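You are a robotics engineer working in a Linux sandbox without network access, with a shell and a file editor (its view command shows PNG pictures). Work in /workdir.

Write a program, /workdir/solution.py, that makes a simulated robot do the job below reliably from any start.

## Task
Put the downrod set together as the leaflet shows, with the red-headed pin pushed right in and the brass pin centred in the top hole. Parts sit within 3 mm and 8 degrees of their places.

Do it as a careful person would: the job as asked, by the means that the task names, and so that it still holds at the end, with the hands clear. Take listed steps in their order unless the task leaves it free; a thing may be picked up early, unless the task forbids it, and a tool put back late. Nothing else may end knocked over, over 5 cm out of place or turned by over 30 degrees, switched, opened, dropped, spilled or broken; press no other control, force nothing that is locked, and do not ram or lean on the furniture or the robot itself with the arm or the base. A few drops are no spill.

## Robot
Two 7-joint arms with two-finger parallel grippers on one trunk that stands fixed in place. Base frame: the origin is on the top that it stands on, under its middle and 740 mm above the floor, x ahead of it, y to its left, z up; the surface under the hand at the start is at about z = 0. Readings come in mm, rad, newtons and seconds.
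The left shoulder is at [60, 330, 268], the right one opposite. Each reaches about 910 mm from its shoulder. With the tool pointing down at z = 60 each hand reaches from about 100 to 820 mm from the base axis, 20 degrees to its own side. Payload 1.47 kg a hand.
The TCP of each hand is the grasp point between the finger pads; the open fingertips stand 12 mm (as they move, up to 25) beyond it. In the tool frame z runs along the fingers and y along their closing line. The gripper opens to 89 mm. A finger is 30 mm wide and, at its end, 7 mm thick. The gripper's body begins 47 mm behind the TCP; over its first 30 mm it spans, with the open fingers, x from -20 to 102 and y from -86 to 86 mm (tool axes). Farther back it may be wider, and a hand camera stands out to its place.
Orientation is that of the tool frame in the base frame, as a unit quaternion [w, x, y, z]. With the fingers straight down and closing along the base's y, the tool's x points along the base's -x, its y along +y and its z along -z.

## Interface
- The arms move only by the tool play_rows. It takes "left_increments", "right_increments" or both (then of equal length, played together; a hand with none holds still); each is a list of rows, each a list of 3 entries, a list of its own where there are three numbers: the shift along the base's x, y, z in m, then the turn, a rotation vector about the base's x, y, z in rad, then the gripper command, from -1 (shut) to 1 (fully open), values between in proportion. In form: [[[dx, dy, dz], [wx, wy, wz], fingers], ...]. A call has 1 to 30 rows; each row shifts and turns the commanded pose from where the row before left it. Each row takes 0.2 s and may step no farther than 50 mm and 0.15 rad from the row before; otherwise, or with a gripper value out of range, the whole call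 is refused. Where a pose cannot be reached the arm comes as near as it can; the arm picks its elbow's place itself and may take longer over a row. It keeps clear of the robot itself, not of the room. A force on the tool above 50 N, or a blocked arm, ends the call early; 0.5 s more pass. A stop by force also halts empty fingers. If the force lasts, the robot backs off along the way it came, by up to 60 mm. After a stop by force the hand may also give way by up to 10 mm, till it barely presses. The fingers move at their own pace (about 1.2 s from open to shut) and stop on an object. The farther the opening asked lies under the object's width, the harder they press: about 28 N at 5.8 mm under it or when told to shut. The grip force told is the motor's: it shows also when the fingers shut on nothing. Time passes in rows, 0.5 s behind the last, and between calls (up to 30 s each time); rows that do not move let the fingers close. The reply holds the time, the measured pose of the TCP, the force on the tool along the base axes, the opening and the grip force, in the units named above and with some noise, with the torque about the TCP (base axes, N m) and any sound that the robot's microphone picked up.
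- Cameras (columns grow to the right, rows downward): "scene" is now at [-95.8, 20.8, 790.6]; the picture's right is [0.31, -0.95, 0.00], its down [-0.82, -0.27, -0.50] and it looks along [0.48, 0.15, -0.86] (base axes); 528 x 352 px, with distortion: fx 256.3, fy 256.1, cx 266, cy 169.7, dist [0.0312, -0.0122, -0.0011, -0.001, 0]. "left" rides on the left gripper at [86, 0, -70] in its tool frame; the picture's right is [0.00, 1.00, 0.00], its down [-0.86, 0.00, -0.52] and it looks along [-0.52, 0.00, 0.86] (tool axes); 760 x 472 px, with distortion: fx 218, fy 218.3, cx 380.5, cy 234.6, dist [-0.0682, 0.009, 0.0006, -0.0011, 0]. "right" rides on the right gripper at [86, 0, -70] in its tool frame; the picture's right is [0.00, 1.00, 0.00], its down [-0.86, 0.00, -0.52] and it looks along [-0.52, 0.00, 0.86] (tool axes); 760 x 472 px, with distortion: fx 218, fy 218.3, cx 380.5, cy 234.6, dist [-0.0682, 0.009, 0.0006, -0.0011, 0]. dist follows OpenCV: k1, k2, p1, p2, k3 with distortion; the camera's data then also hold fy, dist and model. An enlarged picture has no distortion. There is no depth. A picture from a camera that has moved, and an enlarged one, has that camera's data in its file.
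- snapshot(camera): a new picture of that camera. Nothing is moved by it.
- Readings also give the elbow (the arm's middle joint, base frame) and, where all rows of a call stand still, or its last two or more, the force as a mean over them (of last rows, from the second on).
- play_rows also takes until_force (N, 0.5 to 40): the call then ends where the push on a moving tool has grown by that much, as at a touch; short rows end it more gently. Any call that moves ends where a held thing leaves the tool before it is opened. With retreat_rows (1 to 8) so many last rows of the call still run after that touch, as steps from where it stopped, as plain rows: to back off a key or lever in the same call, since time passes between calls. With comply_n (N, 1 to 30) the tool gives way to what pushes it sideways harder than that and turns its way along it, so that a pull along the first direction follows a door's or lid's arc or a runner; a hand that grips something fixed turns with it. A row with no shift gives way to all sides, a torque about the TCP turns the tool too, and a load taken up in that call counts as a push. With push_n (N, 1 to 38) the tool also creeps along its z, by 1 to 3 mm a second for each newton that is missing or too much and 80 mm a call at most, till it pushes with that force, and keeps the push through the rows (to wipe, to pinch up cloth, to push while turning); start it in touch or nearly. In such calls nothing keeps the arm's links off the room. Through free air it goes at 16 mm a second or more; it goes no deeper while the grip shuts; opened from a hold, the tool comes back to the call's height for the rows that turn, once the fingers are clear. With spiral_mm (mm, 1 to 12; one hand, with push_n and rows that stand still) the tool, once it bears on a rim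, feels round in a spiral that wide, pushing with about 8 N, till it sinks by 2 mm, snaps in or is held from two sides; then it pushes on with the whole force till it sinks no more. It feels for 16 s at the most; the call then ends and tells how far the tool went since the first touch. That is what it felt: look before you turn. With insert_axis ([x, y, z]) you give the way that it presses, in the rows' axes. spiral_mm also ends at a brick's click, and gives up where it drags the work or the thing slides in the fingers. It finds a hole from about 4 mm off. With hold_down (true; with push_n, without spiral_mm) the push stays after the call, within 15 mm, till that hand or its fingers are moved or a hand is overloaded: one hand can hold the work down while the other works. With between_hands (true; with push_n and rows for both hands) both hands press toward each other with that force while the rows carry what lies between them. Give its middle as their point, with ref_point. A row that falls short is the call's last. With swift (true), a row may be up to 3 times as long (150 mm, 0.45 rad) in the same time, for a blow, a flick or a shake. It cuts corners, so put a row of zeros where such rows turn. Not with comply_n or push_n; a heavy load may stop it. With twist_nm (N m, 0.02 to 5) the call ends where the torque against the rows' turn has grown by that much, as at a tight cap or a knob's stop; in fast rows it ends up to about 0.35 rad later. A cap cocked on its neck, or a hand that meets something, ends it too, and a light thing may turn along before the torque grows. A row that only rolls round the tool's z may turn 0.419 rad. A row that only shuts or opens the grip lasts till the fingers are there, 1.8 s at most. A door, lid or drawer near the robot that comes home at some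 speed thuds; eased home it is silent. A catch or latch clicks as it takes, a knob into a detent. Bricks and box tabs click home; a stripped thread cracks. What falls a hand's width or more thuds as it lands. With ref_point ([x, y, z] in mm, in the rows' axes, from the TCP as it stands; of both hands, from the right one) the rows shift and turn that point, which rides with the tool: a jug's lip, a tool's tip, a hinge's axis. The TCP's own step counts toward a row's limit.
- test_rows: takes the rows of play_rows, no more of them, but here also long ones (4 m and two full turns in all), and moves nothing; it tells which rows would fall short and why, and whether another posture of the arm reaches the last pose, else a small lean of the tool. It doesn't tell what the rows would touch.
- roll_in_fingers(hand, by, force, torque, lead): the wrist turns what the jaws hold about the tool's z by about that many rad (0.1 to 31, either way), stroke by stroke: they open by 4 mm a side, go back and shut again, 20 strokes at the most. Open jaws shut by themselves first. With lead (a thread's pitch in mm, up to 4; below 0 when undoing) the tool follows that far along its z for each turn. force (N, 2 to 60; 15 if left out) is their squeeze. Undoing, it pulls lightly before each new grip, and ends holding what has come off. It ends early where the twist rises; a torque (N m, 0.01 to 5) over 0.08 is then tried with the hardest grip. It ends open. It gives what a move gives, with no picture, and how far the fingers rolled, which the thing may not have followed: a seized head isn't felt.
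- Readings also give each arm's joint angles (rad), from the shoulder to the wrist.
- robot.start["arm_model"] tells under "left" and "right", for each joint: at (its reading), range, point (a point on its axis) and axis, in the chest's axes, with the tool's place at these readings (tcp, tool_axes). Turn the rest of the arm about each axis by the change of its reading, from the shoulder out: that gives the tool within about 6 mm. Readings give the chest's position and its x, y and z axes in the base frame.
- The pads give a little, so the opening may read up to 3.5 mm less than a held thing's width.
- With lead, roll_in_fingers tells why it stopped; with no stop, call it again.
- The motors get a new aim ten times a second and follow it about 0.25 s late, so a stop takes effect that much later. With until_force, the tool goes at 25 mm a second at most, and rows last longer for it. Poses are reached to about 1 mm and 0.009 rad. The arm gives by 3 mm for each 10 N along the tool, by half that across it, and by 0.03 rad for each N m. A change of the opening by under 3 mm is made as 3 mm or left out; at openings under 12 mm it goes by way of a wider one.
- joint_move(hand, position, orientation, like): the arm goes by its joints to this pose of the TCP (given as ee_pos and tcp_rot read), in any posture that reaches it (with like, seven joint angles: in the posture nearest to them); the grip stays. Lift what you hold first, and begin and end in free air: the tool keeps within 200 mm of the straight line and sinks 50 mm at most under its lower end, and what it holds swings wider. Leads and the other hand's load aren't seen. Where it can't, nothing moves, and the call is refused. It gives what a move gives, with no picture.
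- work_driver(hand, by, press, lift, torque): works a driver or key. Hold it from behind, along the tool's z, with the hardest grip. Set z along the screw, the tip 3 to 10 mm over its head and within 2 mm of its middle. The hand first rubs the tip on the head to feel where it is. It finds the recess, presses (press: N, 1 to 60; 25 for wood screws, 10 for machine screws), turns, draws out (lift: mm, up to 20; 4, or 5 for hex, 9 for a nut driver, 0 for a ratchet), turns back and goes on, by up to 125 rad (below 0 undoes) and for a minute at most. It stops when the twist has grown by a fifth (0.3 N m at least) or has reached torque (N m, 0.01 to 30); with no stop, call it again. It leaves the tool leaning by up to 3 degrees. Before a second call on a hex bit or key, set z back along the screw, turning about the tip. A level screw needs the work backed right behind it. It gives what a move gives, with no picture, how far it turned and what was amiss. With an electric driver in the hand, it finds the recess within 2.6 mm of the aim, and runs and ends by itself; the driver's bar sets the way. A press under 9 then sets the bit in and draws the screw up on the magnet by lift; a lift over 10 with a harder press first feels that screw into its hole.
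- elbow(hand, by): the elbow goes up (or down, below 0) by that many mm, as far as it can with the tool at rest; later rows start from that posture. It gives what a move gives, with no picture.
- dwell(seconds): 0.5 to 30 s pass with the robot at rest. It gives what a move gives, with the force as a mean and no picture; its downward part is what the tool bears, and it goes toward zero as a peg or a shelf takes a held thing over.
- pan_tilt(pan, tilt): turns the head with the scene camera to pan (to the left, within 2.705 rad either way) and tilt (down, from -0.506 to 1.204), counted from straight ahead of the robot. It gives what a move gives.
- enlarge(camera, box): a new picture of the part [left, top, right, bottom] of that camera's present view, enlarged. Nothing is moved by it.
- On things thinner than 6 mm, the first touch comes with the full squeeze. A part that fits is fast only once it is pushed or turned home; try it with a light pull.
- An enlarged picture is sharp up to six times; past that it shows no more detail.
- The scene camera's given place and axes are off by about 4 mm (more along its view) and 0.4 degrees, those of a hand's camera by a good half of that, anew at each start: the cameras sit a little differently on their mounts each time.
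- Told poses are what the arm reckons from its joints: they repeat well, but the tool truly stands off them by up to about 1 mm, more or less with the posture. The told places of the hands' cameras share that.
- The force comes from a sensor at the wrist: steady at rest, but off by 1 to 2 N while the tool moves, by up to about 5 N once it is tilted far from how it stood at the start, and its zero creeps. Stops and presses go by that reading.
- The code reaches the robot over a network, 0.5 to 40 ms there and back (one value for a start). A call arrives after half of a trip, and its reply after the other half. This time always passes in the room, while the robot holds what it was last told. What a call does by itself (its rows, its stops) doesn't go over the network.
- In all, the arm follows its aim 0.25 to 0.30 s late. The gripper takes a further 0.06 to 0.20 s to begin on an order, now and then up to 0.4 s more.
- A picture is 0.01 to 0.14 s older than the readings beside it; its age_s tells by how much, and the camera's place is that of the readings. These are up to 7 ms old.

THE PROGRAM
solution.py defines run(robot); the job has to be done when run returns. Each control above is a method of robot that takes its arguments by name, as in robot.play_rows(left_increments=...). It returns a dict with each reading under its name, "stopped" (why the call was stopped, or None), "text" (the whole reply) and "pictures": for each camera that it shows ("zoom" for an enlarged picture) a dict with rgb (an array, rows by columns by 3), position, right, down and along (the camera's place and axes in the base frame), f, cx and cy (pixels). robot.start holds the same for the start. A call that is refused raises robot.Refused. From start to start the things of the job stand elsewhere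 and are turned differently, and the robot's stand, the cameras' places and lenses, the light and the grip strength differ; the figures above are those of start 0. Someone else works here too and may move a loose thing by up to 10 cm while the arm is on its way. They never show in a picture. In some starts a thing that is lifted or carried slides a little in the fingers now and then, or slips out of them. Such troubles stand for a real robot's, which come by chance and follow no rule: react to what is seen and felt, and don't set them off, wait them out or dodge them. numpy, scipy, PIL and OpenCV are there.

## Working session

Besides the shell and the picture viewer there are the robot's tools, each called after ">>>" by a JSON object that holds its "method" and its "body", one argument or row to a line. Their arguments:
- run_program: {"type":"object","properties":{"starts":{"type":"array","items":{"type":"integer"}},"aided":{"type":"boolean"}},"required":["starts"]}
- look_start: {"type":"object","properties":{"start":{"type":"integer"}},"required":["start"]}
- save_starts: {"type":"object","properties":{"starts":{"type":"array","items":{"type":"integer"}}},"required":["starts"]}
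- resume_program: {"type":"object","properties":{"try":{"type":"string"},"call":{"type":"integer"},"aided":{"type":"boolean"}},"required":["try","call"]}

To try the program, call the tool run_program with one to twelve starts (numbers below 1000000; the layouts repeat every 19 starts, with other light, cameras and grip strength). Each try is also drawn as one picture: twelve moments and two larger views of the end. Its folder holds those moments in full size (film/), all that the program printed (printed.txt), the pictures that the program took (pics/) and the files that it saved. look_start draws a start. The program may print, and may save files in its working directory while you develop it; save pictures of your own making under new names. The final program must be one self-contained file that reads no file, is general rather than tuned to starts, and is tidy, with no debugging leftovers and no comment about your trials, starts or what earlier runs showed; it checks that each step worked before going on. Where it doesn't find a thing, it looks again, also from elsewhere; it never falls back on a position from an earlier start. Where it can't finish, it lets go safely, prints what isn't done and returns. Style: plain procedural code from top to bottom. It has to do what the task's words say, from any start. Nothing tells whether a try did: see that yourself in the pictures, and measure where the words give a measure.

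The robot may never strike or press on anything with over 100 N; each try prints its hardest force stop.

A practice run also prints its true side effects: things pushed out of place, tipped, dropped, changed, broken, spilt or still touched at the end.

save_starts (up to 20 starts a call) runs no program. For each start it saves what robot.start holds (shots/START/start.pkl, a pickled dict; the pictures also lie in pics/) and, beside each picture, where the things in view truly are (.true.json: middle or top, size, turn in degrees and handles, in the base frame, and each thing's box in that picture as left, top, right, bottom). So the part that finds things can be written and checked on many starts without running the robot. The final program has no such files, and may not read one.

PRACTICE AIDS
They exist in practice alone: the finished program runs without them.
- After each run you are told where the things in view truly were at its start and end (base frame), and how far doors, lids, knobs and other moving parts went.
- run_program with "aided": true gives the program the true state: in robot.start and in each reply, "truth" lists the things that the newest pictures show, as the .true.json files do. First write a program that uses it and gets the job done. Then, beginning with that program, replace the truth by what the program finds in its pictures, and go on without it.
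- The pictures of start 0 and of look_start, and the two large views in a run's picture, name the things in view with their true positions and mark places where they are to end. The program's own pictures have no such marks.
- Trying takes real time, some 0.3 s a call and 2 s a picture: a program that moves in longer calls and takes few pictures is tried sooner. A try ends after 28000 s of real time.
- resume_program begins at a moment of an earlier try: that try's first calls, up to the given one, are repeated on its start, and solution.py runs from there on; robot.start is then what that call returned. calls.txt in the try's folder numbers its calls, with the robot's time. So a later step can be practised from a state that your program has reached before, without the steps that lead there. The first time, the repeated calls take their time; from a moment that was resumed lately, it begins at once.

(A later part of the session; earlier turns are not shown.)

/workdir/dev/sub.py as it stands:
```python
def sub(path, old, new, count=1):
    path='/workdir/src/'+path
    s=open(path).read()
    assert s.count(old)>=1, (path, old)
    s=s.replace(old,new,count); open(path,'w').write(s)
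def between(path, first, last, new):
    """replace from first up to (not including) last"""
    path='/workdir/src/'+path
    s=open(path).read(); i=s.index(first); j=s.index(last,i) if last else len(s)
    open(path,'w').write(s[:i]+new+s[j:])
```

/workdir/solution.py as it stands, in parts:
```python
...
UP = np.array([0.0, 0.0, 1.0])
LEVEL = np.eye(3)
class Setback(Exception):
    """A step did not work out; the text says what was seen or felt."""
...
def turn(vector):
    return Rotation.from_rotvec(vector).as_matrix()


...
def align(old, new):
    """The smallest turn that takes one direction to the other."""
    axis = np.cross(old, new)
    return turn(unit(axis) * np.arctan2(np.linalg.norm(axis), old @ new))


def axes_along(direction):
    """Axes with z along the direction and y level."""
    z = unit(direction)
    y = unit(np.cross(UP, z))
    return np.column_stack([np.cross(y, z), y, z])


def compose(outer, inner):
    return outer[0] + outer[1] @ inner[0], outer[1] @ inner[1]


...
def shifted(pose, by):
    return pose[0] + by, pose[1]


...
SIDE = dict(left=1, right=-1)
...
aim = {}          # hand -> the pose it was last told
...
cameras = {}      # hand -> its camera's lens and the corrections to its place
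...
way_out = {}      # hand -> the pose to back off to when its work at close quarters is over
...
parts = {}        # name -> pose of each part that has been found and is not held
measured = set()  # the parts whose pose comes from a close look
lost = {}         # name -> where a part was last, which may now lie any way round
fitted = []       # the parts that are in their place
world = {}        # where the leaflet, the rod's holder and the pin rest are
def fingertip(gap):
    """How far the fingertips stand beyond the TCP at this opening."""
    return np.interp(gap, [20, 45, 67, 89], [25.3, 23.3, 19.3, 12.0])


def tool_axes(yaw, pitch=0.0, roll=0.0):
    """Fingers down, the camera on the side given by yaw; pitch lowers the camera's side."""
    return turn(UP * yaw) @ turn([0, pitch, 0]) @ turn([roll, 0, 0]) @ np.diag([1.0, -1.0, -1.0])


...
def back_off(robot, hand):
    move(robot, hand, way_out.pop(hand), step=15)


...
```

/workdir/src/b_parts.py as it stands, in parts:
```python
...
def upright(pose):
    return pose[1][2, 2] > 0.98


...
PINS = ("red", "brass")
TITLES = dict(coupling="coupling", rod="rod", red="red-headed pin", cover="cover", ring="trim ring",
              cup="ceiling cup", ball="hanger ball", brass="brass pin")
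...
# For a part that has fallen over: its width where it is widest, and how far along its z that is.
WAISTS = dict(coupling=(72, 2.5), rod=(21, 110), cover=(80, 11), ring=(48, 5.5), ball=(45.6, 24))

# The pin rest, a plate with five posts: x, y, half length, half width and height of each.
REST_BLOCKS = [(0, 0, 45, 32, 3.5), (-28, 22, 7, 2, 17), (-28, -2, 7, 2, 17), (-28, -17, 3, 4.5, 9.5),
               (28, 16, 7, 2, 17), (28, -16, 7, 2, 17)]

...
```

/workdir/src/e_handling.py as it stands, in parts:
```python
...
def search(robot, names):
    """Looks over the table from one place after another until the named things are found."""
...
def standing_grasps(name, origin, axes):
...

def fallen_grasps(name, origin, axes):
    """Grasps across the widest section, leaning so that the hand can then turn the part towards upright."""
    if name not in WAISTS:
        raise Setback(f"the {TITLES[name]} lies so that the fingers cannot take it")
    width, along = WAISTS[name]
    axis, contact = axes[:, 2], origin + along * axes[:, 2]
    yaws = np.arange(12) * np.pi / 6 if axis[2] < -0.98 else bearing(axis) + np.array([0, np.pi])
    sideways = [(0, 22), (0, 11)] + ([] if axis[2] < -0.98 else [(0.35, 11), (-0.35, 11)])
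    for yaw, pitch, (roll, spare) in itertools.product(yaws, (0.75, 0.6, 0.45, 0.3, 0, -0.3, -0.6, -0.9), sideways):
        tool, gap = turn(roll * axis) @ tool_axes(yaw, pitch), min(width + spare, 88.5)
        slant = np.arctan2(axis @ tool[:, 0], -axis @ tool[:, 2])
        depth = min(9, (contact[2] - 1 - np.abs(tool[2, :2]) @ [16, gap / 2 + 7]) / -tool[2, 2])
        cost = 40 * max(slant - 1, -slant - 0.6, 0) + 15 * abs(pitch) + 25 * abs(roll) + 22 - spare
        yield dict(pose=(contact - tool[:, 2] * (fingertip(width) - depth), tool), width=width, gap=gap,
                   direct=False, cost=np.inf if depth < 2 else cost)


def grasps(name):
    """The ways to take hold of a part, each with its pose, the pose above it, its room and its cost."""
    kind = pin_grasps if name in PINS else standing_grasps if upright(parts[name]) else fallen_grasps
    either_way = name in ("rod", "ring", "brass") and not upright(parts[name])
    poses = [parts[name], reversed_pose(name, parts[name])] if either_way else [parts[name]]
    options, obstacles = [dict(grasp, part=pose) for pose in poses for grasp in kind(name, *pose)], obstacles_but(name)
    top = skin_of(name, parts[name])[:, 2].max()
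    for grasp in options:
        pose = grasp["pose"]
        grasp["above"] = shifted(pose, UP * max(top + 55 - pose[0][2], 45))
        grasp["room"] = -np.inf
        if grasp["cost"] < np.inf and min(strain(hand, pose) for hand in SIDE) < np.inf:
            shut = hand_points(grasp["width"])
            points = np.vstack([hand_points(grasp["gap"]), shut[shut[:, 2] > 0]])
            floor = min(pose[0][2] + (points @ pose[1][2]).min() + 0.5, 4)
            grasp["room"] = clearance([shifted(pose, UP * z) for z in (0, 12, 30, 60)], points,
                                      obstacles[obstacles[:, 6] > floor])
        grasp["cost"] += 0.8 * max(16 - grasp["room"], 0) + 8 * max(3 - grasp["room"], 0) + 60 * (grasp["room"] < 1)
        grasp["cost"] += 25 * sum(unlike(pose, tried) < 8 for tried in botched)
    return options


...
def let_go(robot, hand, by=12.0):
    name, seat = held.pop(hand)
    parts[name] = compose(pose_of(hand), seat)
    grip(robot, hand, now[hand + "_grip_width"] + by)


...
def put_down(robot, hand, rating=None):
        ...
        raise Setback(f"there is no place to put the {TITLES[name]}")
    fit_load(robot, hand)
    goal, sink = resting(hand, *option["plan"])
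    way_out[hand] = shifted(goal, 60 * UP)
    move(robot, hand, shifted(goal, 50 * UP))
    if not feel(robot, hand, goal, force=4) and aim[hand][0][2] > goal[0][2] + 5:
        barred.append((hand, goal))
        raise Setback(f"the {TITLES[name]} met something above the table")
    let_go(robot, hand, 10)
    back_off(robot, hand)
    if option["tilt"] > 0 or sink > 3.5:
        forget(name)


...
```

```bash
cd /workdir && cat src/d_robot.py
```

```text
# ---------------------------------------------------------------- the robot and what it knows

SIDE = dict(left=1, right=-1)
SHOULDER = dict(left=np.array([60.0, 330.0, 0.0]), right=np.array([60.0, -330.0, 0.0]))
CAMERA_AT = np.array([85.7, 0.0, -70.4])
CAMERA_AXES = turn([0, -0.5434, 0]) @ turn(UP * np.pi / 2)
WRIST = 247.0     # how far the wrist is behind the TCP
STEP = 30.0       # how far a hand travels in one row

now = {}          # the newest readings
aim = {}          # hand -> the pose it was last told
jaws = {}         # hand -> the opening it was last told
cameras = {}      # hand -> its camera's lens and the corrections to its place
held = {}         # hand -> (name, pose in the tool frame) of what it holds
holds = {}        # hand -> the width of its grip, and whether its load can be fitted directly from it
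way_out = {}      # hand -> the pose to back off to when its work at close quarters is over
parked = set()    # the hands that are out of the way
baulked = set()   # the hands that could not bring the pin now at hand to its hole
botched = []      # the grasps that have failed since the last one that held
barred = []       # (hand, pose) for each pose that an arm has failed to get to
parts = {}        # name -> pose of each part that has been found and is not held
measured = set()  # the parts whose pose comes from a close look
lost = {}         # name -> where a part was last, which may now lie any way round
fitted = []       # the parts that are in their place
world = {}        # where the leaflet, the rod's holder and the pin rest are


def fingertip(gap):
    """How far the fingertips stand beyond the TCP at this opening."""
    return np.interp(gap, [20, 45, 67, 89], [25.3, 23.3, 19.3, 12.0])


def tool_axes(yaw, pitch=0.0, roll=0.0):
    """Fingers down, the camera on the side given by yaw; pitch lowers the camera's side."""
    return turn(UP * yaw) @ turn([0, pitch, 0]) @ turn([roll, 0, 0]) @ np.diag([1.0, -1.0, -1.0])


def yaw_of(axes):
    return bearing(np.cross(UP, axes[:, 1]) + axes[:, 0])


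def pose_of(hand):
    w, x, y, z = now[hand + "_tcp_rot"]
    return np.array(now[hand + "_ee_pos"], float), Rotation.from_quat([x, y, z, w]).as_matrix()


def gap_of(hand):
    """The opening that the fingers have or are on their way to."""
    return holds[hand]["width"] if hand in held else jaws[hand]


def other(hand):
    return "left" if hand == "right" else "right"


def forget(name):
    """Notes that a part is not where it was thought to be."""
    lost[name] = middle_of(name, parts.pop(name))
    measured.discard(name)
    if name in fitted:
        fitted.remove(name)


# ---------------------------------------------------------------- keeping clear

def crust(*spans, gap):
    """Points on the faces of a box."""
    points = block(*spans, gap=gap)
    return points[((points == points.min(0)) | (points == points.max(0))).any(1)]


@functools.cache
def hand_points(gap):
    """Points on the hand, its camera and its wrist, in the tool frame."""
    tip, half = fingertip(gap), gap / 2
    finger = np.vstack([crust((-15, 15), (half, half + 7), (tip - 11, tip), gap=5),
                        crust((-15, 15), (half, half + 13), (tip - 30, tip - 11), gap=9),
                        crust((-15, 15), (half, half + 24), (tip - 50, tip - 30), gap=12),
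                        crust((-15, 15), (half, 52 + 0.38 * gap), (-90, tip - 52), gap=14)])
    points = [finger, finger * [1, -1, 1],
              crust((-24, 24), (-54, 54), (-80, -47), gap=12), crust((-33, 33), (-54, 54), (-150, -95), gap=16),
              crust((-58, -30), (-17, 17), (-118, -80), gap=14), crust((72, 110), (-22, 22), (-97, -65), gap=12),
              crust((37, 80), (-18, 18), (-122, -92), gap=15)]
    return np.vstack(points + [circle(50, z, 12) for z in (-160, -200, -240, -280)])


def laden_points(hand):
    """Points on the hand as it is now and on its load."""
    return np.vstack([hand_points(gap_of(hand))] + ([skin_of(*held[hand])] if hand in held else []))


def obstacles_but(*without):
    """What stands on the table, as upright rounded boxes: x, y, yaw, half length and width, rounding, top."""
    rows = [(0, 0, 0, 0, 0, 42, 800)]
    for x, y, _ in SHOULDER.values():
        rows += [(x, y, 0, 0, 0, 66, 16), (x, y, 0, 0, 0, 52, 330)]
    for name, pose in parts.items():
        if name not in without:
            rows += boxes_of(name, pose)
    if "holder" in world:
        rows += [(*world["holder"][:2], 0, 0, 0, 20, 30), (*world["holder"][:2], 0, 0, 0, 42, 5)]
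    if "rest" in world:
        origin, axes = world["rest"]
        rows += [(*(origin + axes @ [x, y, 0])[:2], bearing(axes[:, 0]), length, width, 0, top)
                 for x, y, length, width, top in REST_BLOCKS]
    return np.array(rows, float)


def boxes_of(name, pose):
    axis = pose[1][:, 2]
    if abs(axis[2]) < 0.98:
        frame = turn(UP * bearing(axis))
        points = skin_of(name, pose) @ frame
        low, high = points.min(0), points.max(0)
        return [(*(frame @ (low + high) / 2)[:2], bearing(axis), *(high - low)[:2] / 2, 0, high[2])]
    radius, z = SHAPES[name]["profile"].T
    middle, z = middle_of(name, pose), pose[0][2] + axis[2] * z
    shoulder = z[radius > 0.8 * radius.max()].max()
    neck = radius[z >= min(shoulder + 1, z.max())].max()
    return [(*middle[:2], 0, 0, 0, radius.max(), shoulder), (*middle[:2], 0, 0, 0, neck, z.max())]


def box_gaps(points, obstacles):
    x, y, yaw, length, width, rounding, top = obstacles.T
    dx, dy = points[:, :1] - x, points[:, 1:2] - y
    u = np.abs(dx * np.cos(yaw) + dy * np.sin(yaw)) - length
    v = np.abs(dy * np.cos(yaw) - dx * np.sin(yaw)) - width
    out = np.hypot(np.maximum(u, 0), np.maximum(v, 0)) + np.minimum(np.maximum(u, v), 0) - rounding
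    over = points[:, 2:] - top
    return np.hypot(np.maximum(out, 0), np.maximum(over, 0)) + np.minimum(np.maximum(out, over), 0)


def wall_gap(points):
    """How far the points are from the wall that stands close behind the leaflet."""
    return LEAFLET_DEPTH - (points - world["leaflet"][0]) @ world["leaflet"][1][:, 0]


def leaflet_gap(points):
    """How far the points are from the leaflet and from the wall, less a margin for each."""
    deep, along, high = ((points - world["leaflet"][0]) @ world["leaflet"][1]).T
    board = np.maximum.reduce([high * np.cos(LEAFLET_SLOPE) - deep * np.sin(LEAFLET_SLOPE), -deep,
                               np.abs(along) - LEAFLET_WIDTH / 2, high - LEAFLET_FACE * np.sin(LEAFLET_SLOPE)])
    return np.minimum(board - 12, wall_gap(points) - 48)


def clearance(poses, points, obstacles):
    """The least room, up to 30 mm, that these points of the tool frame have in any of the poses."""
    least = 30.0
    for origin, axes in poses:
        placed = origin + points @ axes.T
        low, high = placed.min(0), placed.max(0)
        aside = np.maximum(low[:2] - obstacles[:, :2], obstacles[:, :2] - high[:2]).max(1)
        near = obstacles[(aside < obstacles[:, 3:6].sum(1) + 30) & (obstacles[:, 6] > low[2] - 30)]
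        least = min(least, leaflet_gap(placed).min(), box_gaps(placed, near).min(initial=30),
                    low[2] if low[2] < -0.5 else 30)
    return least


def room_for(hand, poses, *without):
    """The clearance of the hand as it is now, with its load, from all but the named parts."""
    return clearance(poses, laden_points(hand), obstacles_but(*without))


def twist_of(hand, pose):
    """How far the camera's side is turned from the side that faces away from the shoulder."""
    return wrap(yaw_of(pose[1]) - bearing(pose[0] - SHOULDER[hand]))


def outward(hand, pose):
    """How much the fingers point away from the hand's shoulder, from -1 to 1."""
    return pose[1][:, 2] @ unit(flat(pose[0] - SHOULDER[hand]))


def wrist_room(hand, poses):
    """The least room of the forearm's end, which stands out beside the tool's axis.

    It comes low where the tool leans, and may swing right under the axis if the fingers point outward."""
    ends = []
    for origin, axes in [pose for pose in poses if pose[1][2, 2] > -0.96]:
        along = axes[:, 2]
        side = flat(-along if outward(hand, (origin, axes)) > 0.2 else SHOULDER[hand] - origin + WRIST * along)
        ends.append(origin - WRIST * along + align(-UP, along) @ unit(side) * 76)
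    if not ends:
        return np.inf
    ends = np.array(ends)
    return min(ends[:, 2].min(), leaflet_gap(ends).min(), box_gaps(ends, obstacles_but()).min()) - 55


def elbow_room(hand, wrist, lean, twist):
    """The elbow's room from the wall. It may swing out sideways the more, the more the tool leans and twists."""
    swivel = min(0.4 + lean + 0.8 * max(twist - 1.6, 0), np.pi / 2)
    out = 275 * np.sin(swivel) * heading(bearing(wrist - SHOULDER[hand]) + np.pi / 2)
    return wall_gap((wrist + SHOULDER[hand]) / 2 + np.array([out, -out])).min() - 75


def roomy(hand, pose):
    """A place near the pose's where the hand, raised high, is well in reach and clear of the robot itself."""
    place, rival = flat(pose[0]), SHOULDER[other(hand)]
    limits = [(SHOULDER[hand], 210, 600), (np.zeros(3), 200, np.inf), (rival, 240, np.inf),
              (rival - 105 * flat(pose[1][:, 0]), 175, np.inf)]
    for centre, least, most in limits * 4:
        distance = max(apart(place, centre), 1.0)
        if not least <= distance <= most:
            place = centre + (place - centre) * min(max(distance, least), most) / distance
    return place


def strain(hand, pose):
    """A cost for how awkward a pose is for the arm; infinite where it is hopeless."""
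    wrist = pose[0] - WRIST * pose[1][:, 2]
    stretch = apart(wrist, SHOULDER[hand])
    twist = abs(twist_of(hand, pose))
    lean = np.arccos(np.clip(-pose[1][2, 2], -1, 1))
    if (twist > 2.6 or not 140 < stretch < 725 or apart(wrist, SHOULDER[other(hand)]) < 145
            or outward(hand, pose) > 0.65 or wrist_room(hand, [pose]) < 10
            or elbow_room(hand, wrist, lean, twist) < 10):
        return np.inf
    return (np.interp(stretch, [140, 170, 240, 450, 725], [90, 14, 0, 0, 8]) + 0.8 * twist + 8 * max(twist - 2, 0)
            + 0.2 * apart(roomy(hand, pose), pose[0]) + 10 * max(outward(hand, pose), 0)
            + 100 * sum(arm == hand and unlike(pose, place) < 70 for arm, place in barred))


# ---------------------------------------------------------------- moving

def straight(start, goal, step=STEP):
    spin = turn_between(start[1], goal[1])
    count = int(np.ceil(max(np.linalg.norm(goal[0] - start[0]) / step, np.linalg.norm(spin) / 0.13, 1e-3)))
    return [(start[0] + s * (goal[0] - start[0]), turn(s * spin) @ start[1]) for s in np.arange(1, count + 1) / count]


def swing(hand, start, goal):
    """A path round the shoulder that never turns the camera towards it, where the wrist's range ends."""
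    ends, leans = [], []
    for origin, axes in (start, goal):
        azimuth = bearing(origin - SHOULDER[hand])
        ends.append([apart(origin, SHOULDER[hand]), azimuth, origin[2], azimuth + wrap(yaw_of(axes) - azimuth)])
        leans.append(turn(-UP * yaw_of(axes)) @ axes)
    change, spin = np.subtract(ends[1], ends[0]), turn_between(*leans)
    length = np.linalg.norm(change[:3] * [1, max(ends[0][0], ends[1][0]), 1])
    count = int(np.ceil(max(length / STEP, np.hypot(change[3], np.linalg.norm(spin)) / 0.13, 1e-3)))
    path = []
    for s in np.arange(1, count + 1) / count:
        radius, azimuth, z, yaw = ends[0] + s * change
        path.append((SHOULDER[hand] + radius * heading(azimuth) + z * UP, turn(UP * yaw) @ turn(s * spin) @ leans[0]))
    return path


def ascent(hand, end, height, shares):
    """A path from an end of a route up to the height. Between these shares of its rise it draws to a roomy place."""
    origin, axes = end
    top = max(height, origin[2])
    first, second = np.interp(shares, [0, 1], [np.clip(90, origin[2], top), top])
    place, path = roomy(hand, end), [end]
    for corner in (flat(origin) + first * UP, place + second * UP, place + top * UP):
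        if np.linalg.norm(corner - path[-1][0]) > 0.01:
            path += straight(path[-1], (corner, axes))
    return path


def routes(hand, goal):
    """Clear ways to the goal: straight if it is near, then the lowest of each kind that goes up, across and down."""
    start = aim[hand]
    points, obstacles = laden_points(hand), obstacles_but()
    at_ends = min(18, clearance([start, goal], points, obstacles) - 0.5)
    if np.linalg.norm(goal[0] - start[0]) < 120 and np.linalg.norm(turn_between(start[1], goal[1])) < 0.3:
        if clearance(straight(start, goal, 10), points, obstacles) >= max(at_ends, 1):
            yield straight(start, goal)
    lowest = 62 - min((points @ axes[2]).min() for axes in (start[1], goal[1]))
    heights = np.arange(max(lowest, min(start[0][2], goal[0][2])), 420, 25)
    margins = (28, 14, at_ends) if hand in held else (14, at_ends)
    cramped = any(apart(roomy(hand, end), end[0]) > 1 for end in (start, goal))
    for shares in ((0, 1), (0, 0.2), (1, 1)) if cramped else ((1, 1),):
        for across, height in itertools.product(margins, heights):
            up, down = [ascent(hand, end, height, shares) for end in (start, goal)]
            over = swing(hand, up[-1], down[-1])
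            between = [((a[0] + b[0]) / 2, a[1]) for a, b in zip(over, over[1:])]
            if (clearance(up + down, points, obstacles) >= min(at_ends, max(at_ends - 4, 1))
                    and clearance(over + between, points, obstacles) >= across
                    and wrist_room(hand, up + over + down) >= min(20, wrist_room(hand, [start, goal]) - 3)):
                yield up[1:] + over + down[-2::-1]
                break


def rows_for(hand, path):
    command = float(np.clip(jaws[hand] / 44.5 - 1, -1, 1))
    return [[((b[0] - a[0]) / 1000).tolist(), turn_between(a[1], b[1]).tolist(), command]
            for a, b in zip([aim[hand]] + path, path)]


def reachable(robot, hand, path):
    picked = [path[k] for k in np.unique(np.linspace(len(path) - 1, 0, min(len(path), 30)).round().astype(int))]
    try:
        reply = robot.test_rows(**{hand + "_increments": rows_for(hand, picked)})
    except robot.Refused:
        return False
    return not reply.get(hand + " hand would fall short")


def play(robot, hand, path, **options):
    """Follows the path and comes to rest. False if a touch that was asked for ended it."""
    parked.discard(hand)
    path = path + path[-1:] * 2
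    rows = rows_for(hand, path)
    for first in range(0, len(rows), 30):
        now.update(robot.play_rows(**{hand + "_increments": rows[first:first + 30]}, **options))
        stop = now["stopped"] or ""
        origin, axes = aim[hand] = pose_of(hand)
        if hand in held and ("left the tool" in stop or now[hand + "_grip_width"] < gap_of(hand) - 3):
            jaws[hand] = gap_of(hand) + 12
            name, seat = held.pop(hand)
            lost[name] = middle_of(name, compose(aim[hand], seat))
            raise Setback(f"the {TITLES[name]} slipped out of the fingers")
        if "as was asked" in stop:
            return False
        due, slack = path[:first + 30][-1], 1 if first + 30 >= len(rows) else 4
        off, askew = origin - due[0], turn_between(due[1], axes)
        if stop or np.linalg.norm(off) > 4 * slack or np.linalg.norm(askew) > 0.04 * slack:
            barred.append((hand, path[-1]))
            if np.linalg.norm(now[hand + "_force"]) > 8:
                way_out.setdefault(hand, shifted(aim[hand], 20 * UP))
            raise Setback(stop or f"the {hand} arm fell short of its pose")
    aim[hand] = due[0] + 0.3 * off, turn(0.3 * askew) @ due[1]
    return True


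def move(robot, hand, goal, step=STEP):
    play(robot, hand, straight(aim[hand], goal, step))


def feel(robot, hand, goal, force=5.0, step=5.0):
    """Moves gently to the goal. False if something was touched on the way."""
    return play(robot, hand, straight(aim[hand], goal, step), until_force=force)


def grip(robot, hand, gap):
    jaws[hand] = gap
    play(robot, hand, [aim[hand]] * 2)
    return now[hand + "_grip_width"]


def back_off(robot, hand):
    move(robot, hand, way_out.pop(hand), step=15)


def travel(robot, hand, goal, then=()):
    """Travels to the goal if a way is clear and the poses after it can be reached as well.

    On a long way the elbow drifts down, so it is raised again."""
    for path in routes(hand, goal):
        if reachable(robot, hand, path + list(then)):
            play(robot, hand, path)
            if abs(np.sin(now[hand + "_joint angles"][2])) > 0.35:
                now.update(robot.elbow(hand=hand, by=300))
            return True
    return False


def go(robot, hand, goal, then=()):
    """Travels to a place of work, once the other hand is out of the way."""
    if strain(hand, goal) == np.inf or room_for(hand, [goal]) < 2:
        return False
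    park(robot, other(hand))
    return travel(robot, hand, goal, then)


def unwind(robot, hand):
    """Brings an empty arm whose shoulder or wrist has turned over back to its plain posture."""
    q = now[hand + "_joint angles"]
    if min(np.cos(q[2]), np.cos(q[4])) > 0 or hand in held:
        return
    twist = float(np.clip(twist_of(hand, aim[hand]), -2, 2))
    for inward, radius in ((0.85, 440), (0.85, 360), (0.3, 360), (-0.4, 360)):
        azimuth = -SIDE[hand] * inward
        goal = SHOULDER[hand] + radius * heading(azimuth) + 380 * UP, tool_axes(azimuth + twist)
        if wall_gap(goal[0]) > 250 and room_for(hand, [goal]) >= 30 and travel(robot, hand, goal):
            q = now[hand + "_joint angles"]
            like = [inward, float(q[1] * np.cos(q[2])), 0.0, q[3], 0.0, abs(q[5]), SIDE[hand] * twist]
            now.update(robot.joint_move(hand=hand, position=now[hand + "_ee_pos"], orientation=now[hand + "_tcp_rot"],
                                        like=like))
            aim[hand] = pose_of(hand)
            return


def park(robot, hand):
    """Takes the hand as far to its own side as the wall allows, or at least high up."""
    if hand in parked:
        return
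    if hand not in held:
        jaws[hand] = 20.0
    unwind(robot, hand)
    goals = []
    for azimuth, radius in ((35, 380), (55, 300), (35, 280), (15, 250), (0, 220), (-15, 215), (-30, 215), (-45, 215)):
        azimuth = SIDE[hand] * np.radians(azimuth)
        goals.append((SHOULDER[hand] + radius * heading(azimuth) + 340 * UP, tool_axes(azimuth + SIDE[hand] * 2.0)))
    for goal in goals + [(roomy(hand, aim[hand]) + 340 * UP, aim[hand][1])]:
        if room_for(hand, [goal]) > 5 and travel(robot, hand, goal):
            break
    parked.add(hand)


# ---------------------------------------------------------------- looking

def plain_view(picture):
    axes = np.column_stack([picture[key] for key in ("right", "down", "along")])
    return dict(rgb=picture["rgb"], f=picture["f"], cx=picture["cx"], cy=picture["cy"],
                dist=picture.get("dist", (0, 0)), eye=np.array(picture["position"], float),
                axes=Rotation.from_matrix(axes).as_matrix())


def mounted(view, mount):
    """The view with its camera placed on the tool by the mount's corrections."""
    view["eye"], view["axes"] = compose(view["tool"], (CAMERA_AT + mount[:3], turn(mount[3:]) @ CAMERA_AXES))
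    return view


def hand_view(hand, picture):
    view, camera = plain_view(picture), cameras[hand]
    axes = turn(camera["tilt"]) @ view["axes"] @ CAMERA_AXES.T
    view.update(tool=(view["eye"] + camera["shift"] - axes @ CAMERA_AT, axes), gap=now[hand + "_grip_width"],
                screens={name: parts[name] for name in fitted})
    if hand in held:
        view["screens"][held[hand][0]] = compose(view["tool"], held[hand][1])
    return mounted(view, camera["mount"])


def zoom(robot, hand, point, radius):
    """An enlarged picture of what lies within radius of the point."""
    lens = mounted(dict(cameras[hand]["lens"], tool=pose_of(hand)), cameras[hand]["mount"])
    size = np.array(lens["rgb"].shape[1::-1], float)
    middle = project(lens, point)
    extent = np.abs(project(lens, point + circle(radius, 0, 8) @ lens["axes"].T) - middle).max(0)
    half = size * np.clip((extent / size).max(), 1 / 12, 0.499)
    middle = np.clip(middle, half, size - half)
    return robot.enlarge(camera=hand, box=[*(middle - half).tolist(), *(middle + half).tolist()])["pictures"]["zoom"]


def look(robot, hand, point, radius):
    return hand_view(hand, zoom(robot, hand, point, radius))


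def calibrate(robot, hand):
    """Finds how the hand's camera sits on the tool, from views of the coupling on all sides that it can reach."""
    spot, camera = parts["coupling"][0], cameras[hand]
    pictures, tools = [], []
    for side, height in ((1, 260), (1, 80), (0, 150), (-1, 80), (-1, 260)):
        options = [(flat(spot) + UP * (height + more), tool_axes(bearing(spot - SHOULDER[hand]) + side * twist))
                   for twist in (1.5, 1.1, 0.7) for more in (0, 40, 90)]
        if any(go(robot, hand, pose) for pose in options[:9 if side else 3]):
            pictures.append(zoom(robot, hand, spot + 18 * UP, 52))
            tools.append(pose_of(hand))
    if len(pictures) < 4:
        return False
    camera["tilt"] += np.mean([turn_between(hand_view(hand, p)["tool"][1], t[1]) for p, t in zip(pictures, tools)], 0)
    camera["shift"] += np.mean([t[0] - hand_view(hand, p)["tool"][0] for p, t in zip(pictures, tools)], 0)
    views = [hand_view(hand, picture) for picture in pictures]
    spread = np.array([3, 3, 3, 0.008, 0.008, 0.008, 8, 8, 0.5, 0.1])
    start = np.array([0, 0, 0, 0, 0, 0, spot[0], spot[1], 0, bearing(parts["coupling"][1][:, 0])])
    x = np.concatenate([camera["mount"], start[6:]])

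    def coupling(x):
        return x[6:9], turn(UP * x[9])

    def errors(x):
        return np.hstack([0.2 * misfit(pairs, mounted(view, x[:6]), coupling(x)) for pairs, view in zip(found, views)]
                         + [(x - start) / spread])

    for reach in (14, 4, 1, 0):
        found = [match("coupling", mounted(view, x[:6]), coupling(x), reach) for view in views]
        x = least_squares(errors, x, loss="soft_l1", x_scale=spread, max_nfev=20).x
    scores = [match("coupling", mounted(view, x[:6]), coupling(x), 0)["score"] for view in views]
    if min(scores) < 0.3:
        forget("coupling")
        raise Setback("the coupling was not where it was expected")
    camera.update(mount=x[:6], known=True)
    parts["coupling"] = quartered(views, coupling(x))
    return True
```

```bash
cd /workdir && ls dev; cat dev/build.sh; cat dev/debug.py; grep -n "def any_attitude" -A48 src/c_vision.py; grep -n "def find_fallen" -A28 src/c_vision.py
```

```text
base.py
build.sh
debug.py
debug_deep.py
debug_keep.py
debug_plain.py
exp_drop.py
exp_tumble.py
feeds.py
final_037.py
final_040.py
final_e32.py
fk.py
layouts.py
meas.py
meas2.py
meas3.py
mont.py
mot.py
rect.py
shapes0.py
show.py
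sub.py
survey_data.py
t2.py
t3.py
t4.py
t_att.py
t_ball.py
t_ball2.py
t_detect.py
t_elbow.py
t_fallen.py
t_gap.py
t_load.py
t_load2.py
t_near.py
t_noise.py
t_place.py
t_refit.py
t_rest.py
t_rest_mc.py
t_restfit.py
t_restopt.py
t_rod.py
t_rod11.py
t_rod2.py
t_scores.py
unused.py
vis.py
#!/bin/bash
cd /workdir; cat src/[a-f]_*.py > solution.py; [ "$1" = final ] || cat dev/debug.py >> solution.py; python3 -m py_compile solution.py && wc -l solution.py

# ---- development hooks
import pickle as _pk, sys as _sys, traceback as _tb, time as _time
_LOG=[]; _TXT=[]
np.set_printoptions(precision=2,suppress=True,linewidth=200)
def _say(*a): _TXT.append(f"{now.get('time_s',0):6.1f} "+' '.join(str(x) for x in a))
def _caller(k=2):
    f=_sys._getframe(k); n=[]
    while f and len(n)<2:
        if not f.f_code.co_name.startswith(('<','_')): n.append(f.f_code.co_name) if f.f_code.co_name not in ('travel','go','first_reached','fit_load','play') else 0
        f=f.f_back
    return '<'.join(n)
_hv=hand_view
def hand_view(hand,picture):
    v=_hv(hand,picture)
    if '_log' not in picture:
        picture['_log']=dict(tag=_caller(3),h=hand,jpg=cv2.imencode('.jpg',picture['rgb'],[1,96])[1],draw={},i=len(_LOG)); _LOG.append(picture['_log'])
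    picture['_log']['view']={k:x for k,x in v.items() if k!='rgb'}; v['log']=picture['_log']; return v
_fit=fit
def fit(name,views,pose,spread,reach,frame=LEVEL,pivot=0.0):
    p,s=_fit(name,views,pose,spread,reach,frame,pivot); c=_caller()
    if not c.startswith(("find_","any_att","quartered")):
        _say('  fit',name,c,'#',[v['log']['i'] for v in views],f'{s:.2f}','at',p[0],'d',frame.T@(p[0]-pose[0]),'rot',np.degrees(frame.T@turn_between(pose[1],p[1])),f'yaw {np.degrees(bearing(p[1][:,0])):.1f}')
        for v in views:
            v['log'].setdefault('fits',[]).append((name,pose,p,s))
            old=v['log']['draw'].get(name)
            if old is None or not c.startswith('pin_offset') or s>old[1]:
                v['log']['draw'][name]=(traced(name,v,p,*outline(SHAPES[name],(v['eye']-p[0])@p[1]))[1],s)
    return p,s
_play=play
def play(robot,hand,path,**o):
    try: return _play(robot,hand,path,**o)
    finally: _say(hand[0],_caller(),len(path),pose_of(hand)[0],f'yaw {np.degrees(yaw_of(pose_of(hand)[1])):.0f} lean {np.degrees(np.arccos(min(1,-pose_of(hand)[1][2,2]))):.0f}','F',now[hand+'_force'],'w',now[hand+'_grip_width'],'q',np.round(now[hand+'_joint angles'],1),(now['stopped'] or '')[:90],now['text'][now['text'].find('sound'):][:60] if 'sound' in now['text'] else '')
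_reach=reachable
def reachable(robot,hand,path):
    class R:
        Refused=robot.Refused
        def test_rows(self,**k):
            r=robot.test_rows(**k); t=r['text']; _WHY[0]=t[t.find('('):].split(';')[0][:60]+f'/{len(list(k.values())[0])})'; return r
    _WHY=['refused']; ok=_reach(R(),hand,path)
    if not ok: _say('  unreachable',_WHY[0],hand,path[-1][0],f'yaw {np.degrees(yaw_of(path[-1][1])):.0f} lean {np.degrees(np.arccos(min(1,-path[-1][1][2,2]))):.0f}')
    return ok
_scan=scan
def scan(robot,hand):
    old=dict(parts); _scan(robot,hand); _say('  scan #',len(_LOG)-1,{n:middle_of(n,p)[:2].round().tolist() for n,p in parts.items() if old.get(n) is not p},'rest' in world and (world['rest'][0][:2],round(np.degrees(bearing(world['rest'][1][:,0])))))
_cal=calibrate
def calibrate(robot,hand):
    r=_cal(robot,hand); _say('  cal',hand,cameras[hand]['mount']*[1,1,1,1e3,1e3,1e3],parts['coupling'][0],np.degrees(bearing(parts['coupling'][1][:,0]))); return r
_any=any_attitude
def any_attitude(name,views,point,yaw,reach,hints=()):
    p,s=_any(name,views,point,yaw,reach,hints); c=_caller()
    if s>0.45 or c.startswith('measure'): _say('  attitude',name,c,'#',[v['log']['i'] for v in views],f'{s:.2f}','mid',middle_of(name,p),'axis',p[1][:,2])
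    if not c.startswith('find_') or s>0.45:
        for v in views: v['log']['draw'][name+str(round(s,2))]=(traced(name,v,p,*outline(SHAPES[name],(v['eye']-p[0])@p[1]))[1],s)
    return p,s
_steady=steady_force
def steady_force(robot,hand,goal):
    d=goal[0]-aim[hand][0]; f=_steady(robot,hand,goal); _TXT.pop(); _say('    step',d,'at',pose_of(hand)[0],'F',f); return f
_travel=travel
def travel(robot,hand,goal,then=()):
    ok=_travel(robot,hand,goal,then); q=np.round(now[hand+'_joint angles'],1)
    if ok and str(q) not in _TXT[-1]: _say('  elbow',q,pose_of(hand)[0]-aim[hand][0])
    return ok
_take=take
def take(robot,hand,name,grasp):
    _say('  take',name,{k:round(float(grasp[k]),1) for k in('cost','room','direct')}); _take(robot,hand,name,grasp)
_step=do_step
def do_step(robot,name):
    _say('== STEP',name)
    try: _step(robot,name)
    except Setback as e: _say('!! SETBACK',e); raise
_run=run
def run(robot):
    try: _run(robot)
    finally:
        _pk.dump(_LOG,open('log.pkl','wb')); open('log.txt','w').write('\n'.join(_TXT)+'\n')
_go=go
def go(robot,hand,goal,then=()):
    n=len(_TXT); ok=_go(robot,hand,goal,then)
    if not ok and not (len(_TXT)>n and 'unreachable' in _TXT[-1]): _say('  no way',hand,goal[0],f'yaw {np.degrees(yaw_of(goal[1])):.0f} strain {strain(hand,goal):.0f} room {room_for(hand,[goal]):.1f} from room {room_for(hand,[aim[hand]]):.1f}')
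    return ok
_mr=make_room
def make_room(robot,name,poses,points):
    placed=poses[0][0]+points@poses[0][1].T
    _say('  make_room',name,poses[0][0],'leaflet',leaflet_gap(placed).min(),'boxes',box_gaps(placed,obstacles_but(name)).min(0),'low',placed[:,2].min(),{n:middle_of(n,p).round().tolist() for n,p in parts.items()})
    return _mr(robot,name,poses,points)
366:def any_attitude(name, views, point, yaw, reach, hints=()):
367-    """The pose and score of a part that may lie any way round, seen in line with this point."""
368-    slopes = np.radians((-25, -12, 0, 12, 25) if name == "rod" else (-65, -40, -15, 15, 35, 60))
369-    yaws = yaw + np.radians((-6, 0, 6) if name == "rod" else np.arange(0, 360, 30))
370-    attitudes = [axes_along(heading(a) + np.tan(slope) * UP) for slope in slopes for a in yaws]
371-    eye, rough = views[-1]["eye"], coarse(views[-1], point, 0.8)
372-    poses = [grounded(name, eye, point, axes) for axes in attitudes + [LEVEL, turn([np.pi, 0, 0])]]
373-    poses = sorted(poses, key=lambda pose: -match(name, rough, pose, reach)["score"])[:6] + list(hints)
374-    spread = [10, 10, 6 * (len(views) > 1), 0.2, 0.2, 0.2]
375-    for grain, slide, keep in ((0.8, reach, 3), (0.35, 2, 1), (0, 1, 1)):
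376-        small = [coarse(view, point, grain) for view in views]
377-        results = sorted((fit(name, small, pose, spread, slide, pivot=SHAPES[name]["height"] / 2) for pose in poses),
378-                         key=lambda result: -result[1])[:keep]
379-        poses = [pose if spread[2] else grounded(name, eye, middle_of(name, pose), pose[1]) for pose, _ in results]
380-    pose, score = results[0]
381-    return reversed_pose(name, pose) if name in ("rod", "ring") and pose[1][2, 2] < 0 else pose, score
382-
383-
384-def find_fallen(view, mask, tint, name):
385-    """Candidates (score, name, pose) for a part in any attitude, from the edges that the mask leaves."""
386-    gradient = gradients(view["rgb"], 1.0)
387-    busy = mask * (gradient[..., 0] + gradient[..., 2] > 0.04).astype(np.uint8)
388-    across = max(2 * SHAPES[name]["radius"], SHAPES[name]["height"])
389-    candidates = []
390-    for patch in blobs(view, cv2.morphologyEx(busy, cv2.MORPH_CLOSE, np.ones((11, 11), np.uint8)), 15):
391-        middle, size, angle = cv2.minAreaRect(patch[:, :2].astype(np.float32))
392-        if 0.55 * across < max(size) < 1.7 * across and min(size) > 0.7 * SHAPES[name]["radius"]:
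393-            yaw = np.radians(angle + 90 * (size[1] > size[0]))
394-            pose, score = any_attitude(name, [view], np.array([*middle, 15]), yaw, 0.2 * across)
395-            pixels = project(view, skin_of(name, pose))
396-            coloured = sample(cv2.dilate(tint * mask, np.ones((5, 5), np.uint8)), pixels).mean()
397-            shown = (in_picture(view, pixels) * sample(mask, pixels)).mean()
398-            candidates.append((score * min(coloured / 0.7, 1) * min(shown / 0.85, 1) ** 2, name, pose))
399-    return candidates
384:def find_fallen(view, mask, tint, name):
385-    """Candidates (score, name, pose) for a part in any attitude, from the edges that the mask leaves."""
386-    gradient = gradients(view["rgb"], 1.0)
387-    busy = mask * (gradient[..., 0] + gradient[..., 2] > 0.04).astype(np.uint8)
388-    across = max(2 * SHAPES[name]["radius"], SHAPES[name]["height"])
389-    candidates = []
390-    for patch in blobs(view, cv2.morphologyEx(busy, cv2.MORPH_CLOSE, np.ones((11, 11), np.uint8)), 15):
391-        middle, size, angle = cv2.minAreaRect(patch[:, :2].astype(np.float32))
392-        if 0.55 * across < max(size) < 1.7 * across and min(size) > 0.7 * SHAPES[name]["radius"]:
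393-            yaw = np.radians(angle + 90 * (size[1] > size[0]))
394-            pose, score = any_attitude(name, [view], np.array([*middle, 15]), yaw, 0.2 * across)
395-            pixels = project(view, skin_of(name, pose))
396-            coloured = sample(cv2.dilate(tint * mask, np.ones((5, 5), np.uint8)), pixels).mean()
397-            shown = (in_picture(view, pixels) * sample(mask, pixels)).mean()
398-            candidates.append((score * min(coloured / 0.7, 1) * min(shown / 0.85, 1) ** 2, name, pose))
399-    return candidates
```

```bash
cd /workdir && cat dev/exp_tumble.py | head -60; PYTHONPATH=dev python3 - <<'EOF'
from sub import *
sub('src/b_parts.py', '''WAISTS = dict(coupling=(72, 2.5), rod=(21, 110), cover=(80, 11), ring=(48, 5.5), ball=(45.6, 24))
''', '''WAISTS = dict(coupling=(72, 2.5), rod=(21, 110), cover=(80, 11), ring=(48, 5.5), ball=(45.6, 24))

# The cup is wider than the fingers open: the widest part of its dome that they get round, and where that is.
DOME_WIDTH, DOME_LEVEL = 86.0, 23.2
''', 1)
sub('src/e_handling.py', '''def fallen_grasps(name, origin, axes):
    """Grasps across the widest section, leaning so that the hand can then turn the part towards upright."""
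    if name not in WAISTS:
        raise Setback(f"the {TITLES[name]} lies so that the fingers cannot take it")
''', '''def tipped_cup_grasps(name, origin, axes):
    """Mouth up, the cup is still taken by its wall; mouth down, the corners of the fingers pinch its dome."""
    axis = axes[:, 2]
    lean = align(np.copysign(UP, axis[2]), axis)
    if axis[2] > 0:
        for grasp in standing_grasps(name, np.zeros(3), LEVEL):
            yield dict(grasp, pose=compose((origin, lean), grasp["pose"]))
        return
    for yaw, pitch in itertools.product(np.arange(12) * np.pi / 6, (0.75, 0.6, 0.45)):
        tool = lean @ tool_axes(yaw, pitch)
        yield dict(pose=(origin + DOME_LEVEL * axis - tool @ [15, 0, fingertip(DOME_WIDTH)], tool), width=DOME_WIDTH,
                   gap=89.0, direct=False, cost=60 * (0.75 - pitch))


def fallen_grasps(name, origin, axes):
    """Grasps across the widest section, leaning so that the hand can then turn the part towards upright."""
''', 1)
sub('src/e_handling.py', '''    kind = pin_grasps if name in PINS else standing_grasps if upright(parts[name]) else fallen_grasps
''', '''    fallen = tipped_cup_grasps if name == "cup" else fallen_grasps
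    kind = pin_grasps if name in PINS else standing_grasps if upright(parts[name]) else fallen
''', 1)
sub('src/e_handling.py', '''    let_go(robot, hand, 10)
    back_off(robot, hand)
    if option["tilt"] > 0 or sink > 3.5:''', '''    let_go(robot, hand, 10)
    if name == "cup":
        way_out[hand] = shifted(aim[hand], -70 * goal[1][:, 2])
    back_off(robot, hand)
    if option["tilt"] > 0 or sink > 3.5:''', 1)
EOF
cp dev/debug.py dev/debug_plain.py
cat dev/debug_plain.py > dev/debug_resume.py; cat >> dev/debug_resume.py <<'EOF'
_begin=begin
def begin(robot):
    _begin(robot)
    o=np.array([244.5,173,0.]); A=turn(UP*np.radians(73))
    parts.update(coupling=(o,A),rod=(o+5*UP,A),cover=(o+6*UP,LEVEL),ring=(o+52.4*UP,LEVEL),red=(o+22*UP+20*A[:,0],axes_along(-A[:,0])))
    fitted.extend(['coupling','rod','red','cover','ring']); measured.add('coupling')
    for h in SIDE: cameras[h]['known']=True
    lost['cup']=np.array([230.,-40,20])
    world['holder']=np.array([370,355,0.])
    search(robot,['cup','ball','brass','rest'])
_step2=do_step
def do_step(robot,name):
    if name in ('cup',): _step2(robot,name)
EOF
cat src/[a-f]_*.py dev/debug_resume.py > solution.py && python3 -m py_compile solution.py
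```

```text
def _run(robot):
    rng=np.random.default_rng(int(robot.start['left_ee_pos'][0]*10+robot.start['right_ee_pos'][1]*10)%100000)
    begin(robot)
    def persist(label,f):
        for k in range(3):
            try:
                if k: recover(robot,keep=k%3!=2)
                f(); return True
            except (Setback,robot.Refused) as e:
                _say('!! SETBACK',e); print(label,'setback:',str(e)[:90])
        print(label,'GAVE UP'); return False
    persist('start',lambda:step(robot,'coupling'))
    for name in EXP:
        _say('== DROP',name)
        t0=now['time_s']
        try:
            hand=fetch(robot,name)
            for spot,_ in free_spots(name,aim[hand][0]):
                if go(robot,hand,(spot+UP*(rng.uniform(90,120)+60*(name=='rod')),tool_axes(bearing(spot-SHOULDER[hand])+rng.choice([-1.5,1.5]),rng.choice([-1,1])*rng.uniform(0.7,1.2)))): break
            held.pop(hand); grip(robot,hand,88); lost[name]=spot
            move(robot,hand,shifted(aim[hand],UP*60))
        except Setback as e:
            print(name,'(before drop)',e)
        n=len(_TXT); t0=now['time_s']
        def again():
            recover(robot,True); put_down(robot,fetch(robot,name))
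        ok=persist(name,again)
        att=[l[l.index('axis'):] for l in _TXT[n:] if f'attitude {name} measure' in l][:1]
        if not ok: print(name,att,'FAILED'); break
        print(name,att,'takes',sum('take '+name in l for l in _TXT[n:]),'ok' if ok else 'FAILED',f"{now['time_s']-t0:.0f}s")
    finish(robot)
EXP=['ball','ball','ball','ball','ball','rod']Traceback (most recent call last):
  File "<stdin>", line 2, in <module>
  File "/workdir/dev/sub.py", line 3, in sub
    s=open(path).read()
      ~~~~^^^^^^
FileNotFoundError: [Errno 2] No such file or directory: '/workdir/src/src/b_parts.py'
```

>>> {"method": "resume_program", "body": {
  "try": "040_start309",
  "call": 257
}}

```text
start 309: the program crashed; ended at 379 s after 0 calls; force stops 0; side effects: none; picture: runs/041_start309/film.png
truly, at the start (base frame, mm): motor coupling middle [230.0, 341.0, 18.0], turned 80.0 degrees; short downrod middle [370.0, 355.0, 73.0], turned -60.0 degrees; red-headed pin middle [233.0, -134.0, 5.0], turned -26.0 degrees; coupling cover middle [136.0, 130.0, 23.0], turned 108.0 degrees; trim ring middle [173.0, 16.0, 6.0], turned 174.0 degrees; ceiling cup middle [343.0, -154.0, 23.0], turned -1.0 degrees; hanger ball middle [351.0, 176.0, 15.0], turned 52.0 degrees; brass pin middle [271.0, -46.0, 6.0], turned -100.0 degrees; downrod leaflet middle [597.0, 38.0, 133.0], turned -84.0 degrees
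truly, at the end (base frame, mm): motor coupling middle [244.0, 173.0, 18.0], turned 73.0 degrees; short downrod middle [245.0, 173.0, 78.0], turned -107.0 degrees; coupling cover middle [244.0, 173.0, 29.0], turned 101.0 degrees; trim ring middle [244.0, 173.0, 58.0], turned 172.0 degrees; ceiling cup middle [194.0, -42.0, 23.0], turned 74.0 degrees; hanger ball middle [351.0, 176.0, 15.0], turned 52.0 degrees; brass pin middle [271.0, -46.0, 6.0], turned -100.0 degrees; downrod leaflet middle [597.0, 38.0, 133.0], turned -84.0 degrees
Traceback (most recent call last):
  File "solution.py", line 2172, in run
    try: _run(robot)
         ~~~~^^^^^^^
  File "solution.py", line 2084, in run
    begin(robot)
    ~~~~~^^^^^^^
  File "solution.py", line 2187, in begin
    _begin(robot)
    ~~~~~~^^^^^^^
  File "solution.py", line 1649, in begin
    cameras[hand] = dict(lens=plain_view(robot.start["pictures"][hand]), known=False,
                                         ~~~~~~~~~~~~~~~~~~~~~~~^^^^^^
KeyError: 'left'
```

```bash
cd /workdir; cat dev/sub.py; diff -rq src src_bak_040 && echo "src unchanged"; cmp dev/debug.py dev/debug_plain.py && echo same; tail -16 dev/debug_resume.py; wc -l solution.py dev/final_040.py
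```

```text
def sub(path, old, new, count=1):
    path='/workdir/src/'+path
    s=open(path).read()
    assert s.count(old)>=1, (path, old)
    s=s.replace(old,new,count); open(path,'w').write(s)
def between(path, first, last, new):
    """replace from first up to (not including) last"""
    path='/workdir/src/'+path
    s=open(path).read(); i=s.index(first); j=s.index(last,i) if last else len(s)
    open(path,'w').write(s[:i]+new+s[j:])
src unchanged
same
    placed=poses[0][0]+points@poses[0][1].T
    _say('  make_room',name,poses[0][0],'leaflet',leaflet_gap(placed).min(),'boxes',box_gaps(placed,obstacles_but(name)).min(0),'low',placed[:,2].min(),{n:middle_of(n,p).round().tolist() for n,p in parts.items()})
    return _mr(robot,name,poses,points)
_begin=begin
def begin(robot):
    _begin(robot)
    o=np.array([244.5,173,0.]); A=turn(UP*np.radians(73))
    parts.update(coupling=(o,A),rod=(o+5*UP,A),cover=(o+6*UP,LEVEL),ring=(o+52.4*UP,LEVEL),red=(o+22*UP+20*A[:,0],axes_along(-A[:,0])))
    fitted.extend(['coupling','rod','red','cover','ring']); measured.add('coupling')
    for h in SIDE: cameras[h]['known']=True
    lost['cup']=np.array([230.,-40,20])
    world['holder']=np.array([370,355,0.])
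    search(robot,['cup','ball','brass','rest'])
_step2=do_step
def do_step(robot,name):
    if name in ('cup',): _step2(robot,name)
  2197 solution.py
  2098 dev/final_040.py
  4295 total
```

```bash
cd /workdir && PYTHONPATH=dev python3 - <<'EOF'
from sub import *
sub('b_parts.py', '''WAISTS = dict(coupling=(72, 2.5), rod=(21, 110), cover=(80, 11), ring=(48, 5.5), ball=(45.6, 24))
''', '''WAISTS = dict(coupling=(72, 2.5), rod=(21, 110), cover=(80, 11), ring=(48, 5.5), ball=(45.6, 24))

# The cup is wider than the fingers open: the widest part of its dome that they get round, and where that is.
DOME_WIDTH, DOME_LEVEL = 86.0, 23.2
''', 1)
sub('e_handling.py', '''def fallen_grasps(name, origin, axes):
    """Grasps across the widest section, leaning so that the hand can then turn the part towards upright."""
    if name not in WAISTS:
        raise Setback(f"the {TITLES[name]} lies so that the fingers cannot take it")
''', '''def tipped_cup_grasps(name, origin, axes):
    """Mouth up, the cup is still taken by its wall; mouth down, the corners of the fingers pinch its dome."""
    axis = axes[:, 2]
    lean = align(np.copysign(1, axis[2]) * UP, axis)
    if axis[2] > 0:
        for grasp in standing_grasps(name, np.zeros(3), LEVEL):
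            yield dict(grasp, pose=compose((origin, lean), grasp["pose"]))
        return
    for yaw, pitch in itertools.product(np.arange(12) * np.pi / 6, (0.75, 0.6, 0.45)):
        tool = lean @ tool_axes(yaw, pitch)
        yield dict(pose=(origin + DOME_LEVEL * axis - tool @ [15, 0, fingertip(DOME_WIDTH)], tool), width=DOME_WIDTH,
                   gap=89.0, direct=False, cost=60 * (0.75 - pitch))


def fallen_grasps(name, origin, axes):
    """Grasps across the widest section, leaning so that the hand can then turn the part towards upright."""
''', 1)
sub('e_handling.py', '''    kind = pin_grasps if name in PINS else standing_grasps if upright(parts[name]) else fallen_grasps
''', '''    fallen = tipped_cup_grasps if name == "cup" else fallen_grasps
    kind = pin_grasps if name in PINS else standing_grasps if upright(parts[name]) else fallen
''', 1)
sub('e_handling.py', '''    let_go(robot, hand, 10)
    back_off(robot, hand)
    if option["tilt"] > 0 or sink > 3.5:''', '''    let_go(robot, hand, 10)
    if name == "cup":
        way_out[hand] = shifted(aim[hand], -70 * goal[1][:, 2])
    back_off(robot, hand)
    if option["tilt"] > 0 or sink > 3.5:''', 1)
EOF
python3 - <<'EOF'
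s=open('/workdir/dev/debug_resume.py').read()
s=s.replace("""def begin(robot):
    _begin(robot)
""","""def begin(robot):
    start=dict(robot.dwell(seconds=0.5)); start['pictures']={h:robot.snapshot(camera=h)['pictures'][h] for h in SIDE}
    class R:
        def __getattr__(s,k): return start if k=='start' else getattr(robot,k)
    _begin(R())
""")
open('/workdir/dev/debug_resume.py','w').write(s)
EOF
cat src/[a-f]_*.py dev/debug_resume.py > solution.py && python3 -m py_compile solution.py && diff -rq src src_bak_040
```

```text
Files src/b_parts.py and src_bak_040/b_parts.py differ
Files src/e_handling.py and src_bak_040/e_handling.py differ
```

>>> {"method": "resume_program", "body": {
  "try": "040_start309",
  "call": 257
}}

```text
start 309: the program ran to its end; ended at 670 s after 135 calls; force stops 0; side effects: none; picture: runs/042_start309/film.png
truly, at the start (base frame, mm): motor coupling middle [230.0, 341.0, 18.0], turned 80.0 degrees; short downrod middle [370.0, 355.0, 73.0], turned -60.0 degrees; red-headed pin middle [233.0, -134.0, 5.0], turned -26.0 degrees; coupling cover middle [136.0, 130.0, 23.0], turned 108.0 degrees; trim ring middle [173.0, 16.0, 6.0], turned 174.0 degrees; ceiling cup middle [343.0, -154.0, 23.0], turned -1.0 degrees; hanger ball middle [351.0, 176.0, 15.0], turned 52.0 degrees; brass pin middle [271.0, -46.0, 6.0], turned -100.0 degrees; downrod leaflet middle [597.0, 38.0, 133.0], turned -84.0 degrees
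truly, at the end (base frame, mm): motor coupling middle [244.0, 173.0, 18.0], turned 73.0 degrees; short downrod middle [245.0, 173.0, 78.0], turned -107.0 degrees; coupling cover middle [244.0, 173.0, 29.0], turned 101.0 degrees; trim ring middle [244.0, 173.0, 58.0], turned 172.0 degrees; ceiling cup middle [191.0, -45.0, 23.0], turned 70.0 degrees; hanger ball middle [351.0, 176.0, 15.0], turned 52.0 degrees; brass pin middle [271.0, -46.0, 6.0], turned -100.0 degrees
ceiling cup: the right arm fell short of its pose
ceiling cup: stopped in row 3 (right hand): the held thing left the tool; the commanded pose is now the measured one
ceiling cup: the fingers closed to 82 mm, not on the ceiling cup
ceiling cup: the left arm fell short of its pose
ceiling cup: stopped in row 3 (left hand): the held thing left the tool; the commanded pose is now the measured one
ceiling cup: the fingers closed to 82 mm, not on the ceiling cup
ceiling cup: the fingers closed to 82 mm, not on the ceiling cup
ceiling cup: the fingers closed to 82 mm, not on the ceiling cup
ceiling cup: the ceiling cup slipped out of the fingers
Not done: ceiling cup, hanger ball, brass pin
```

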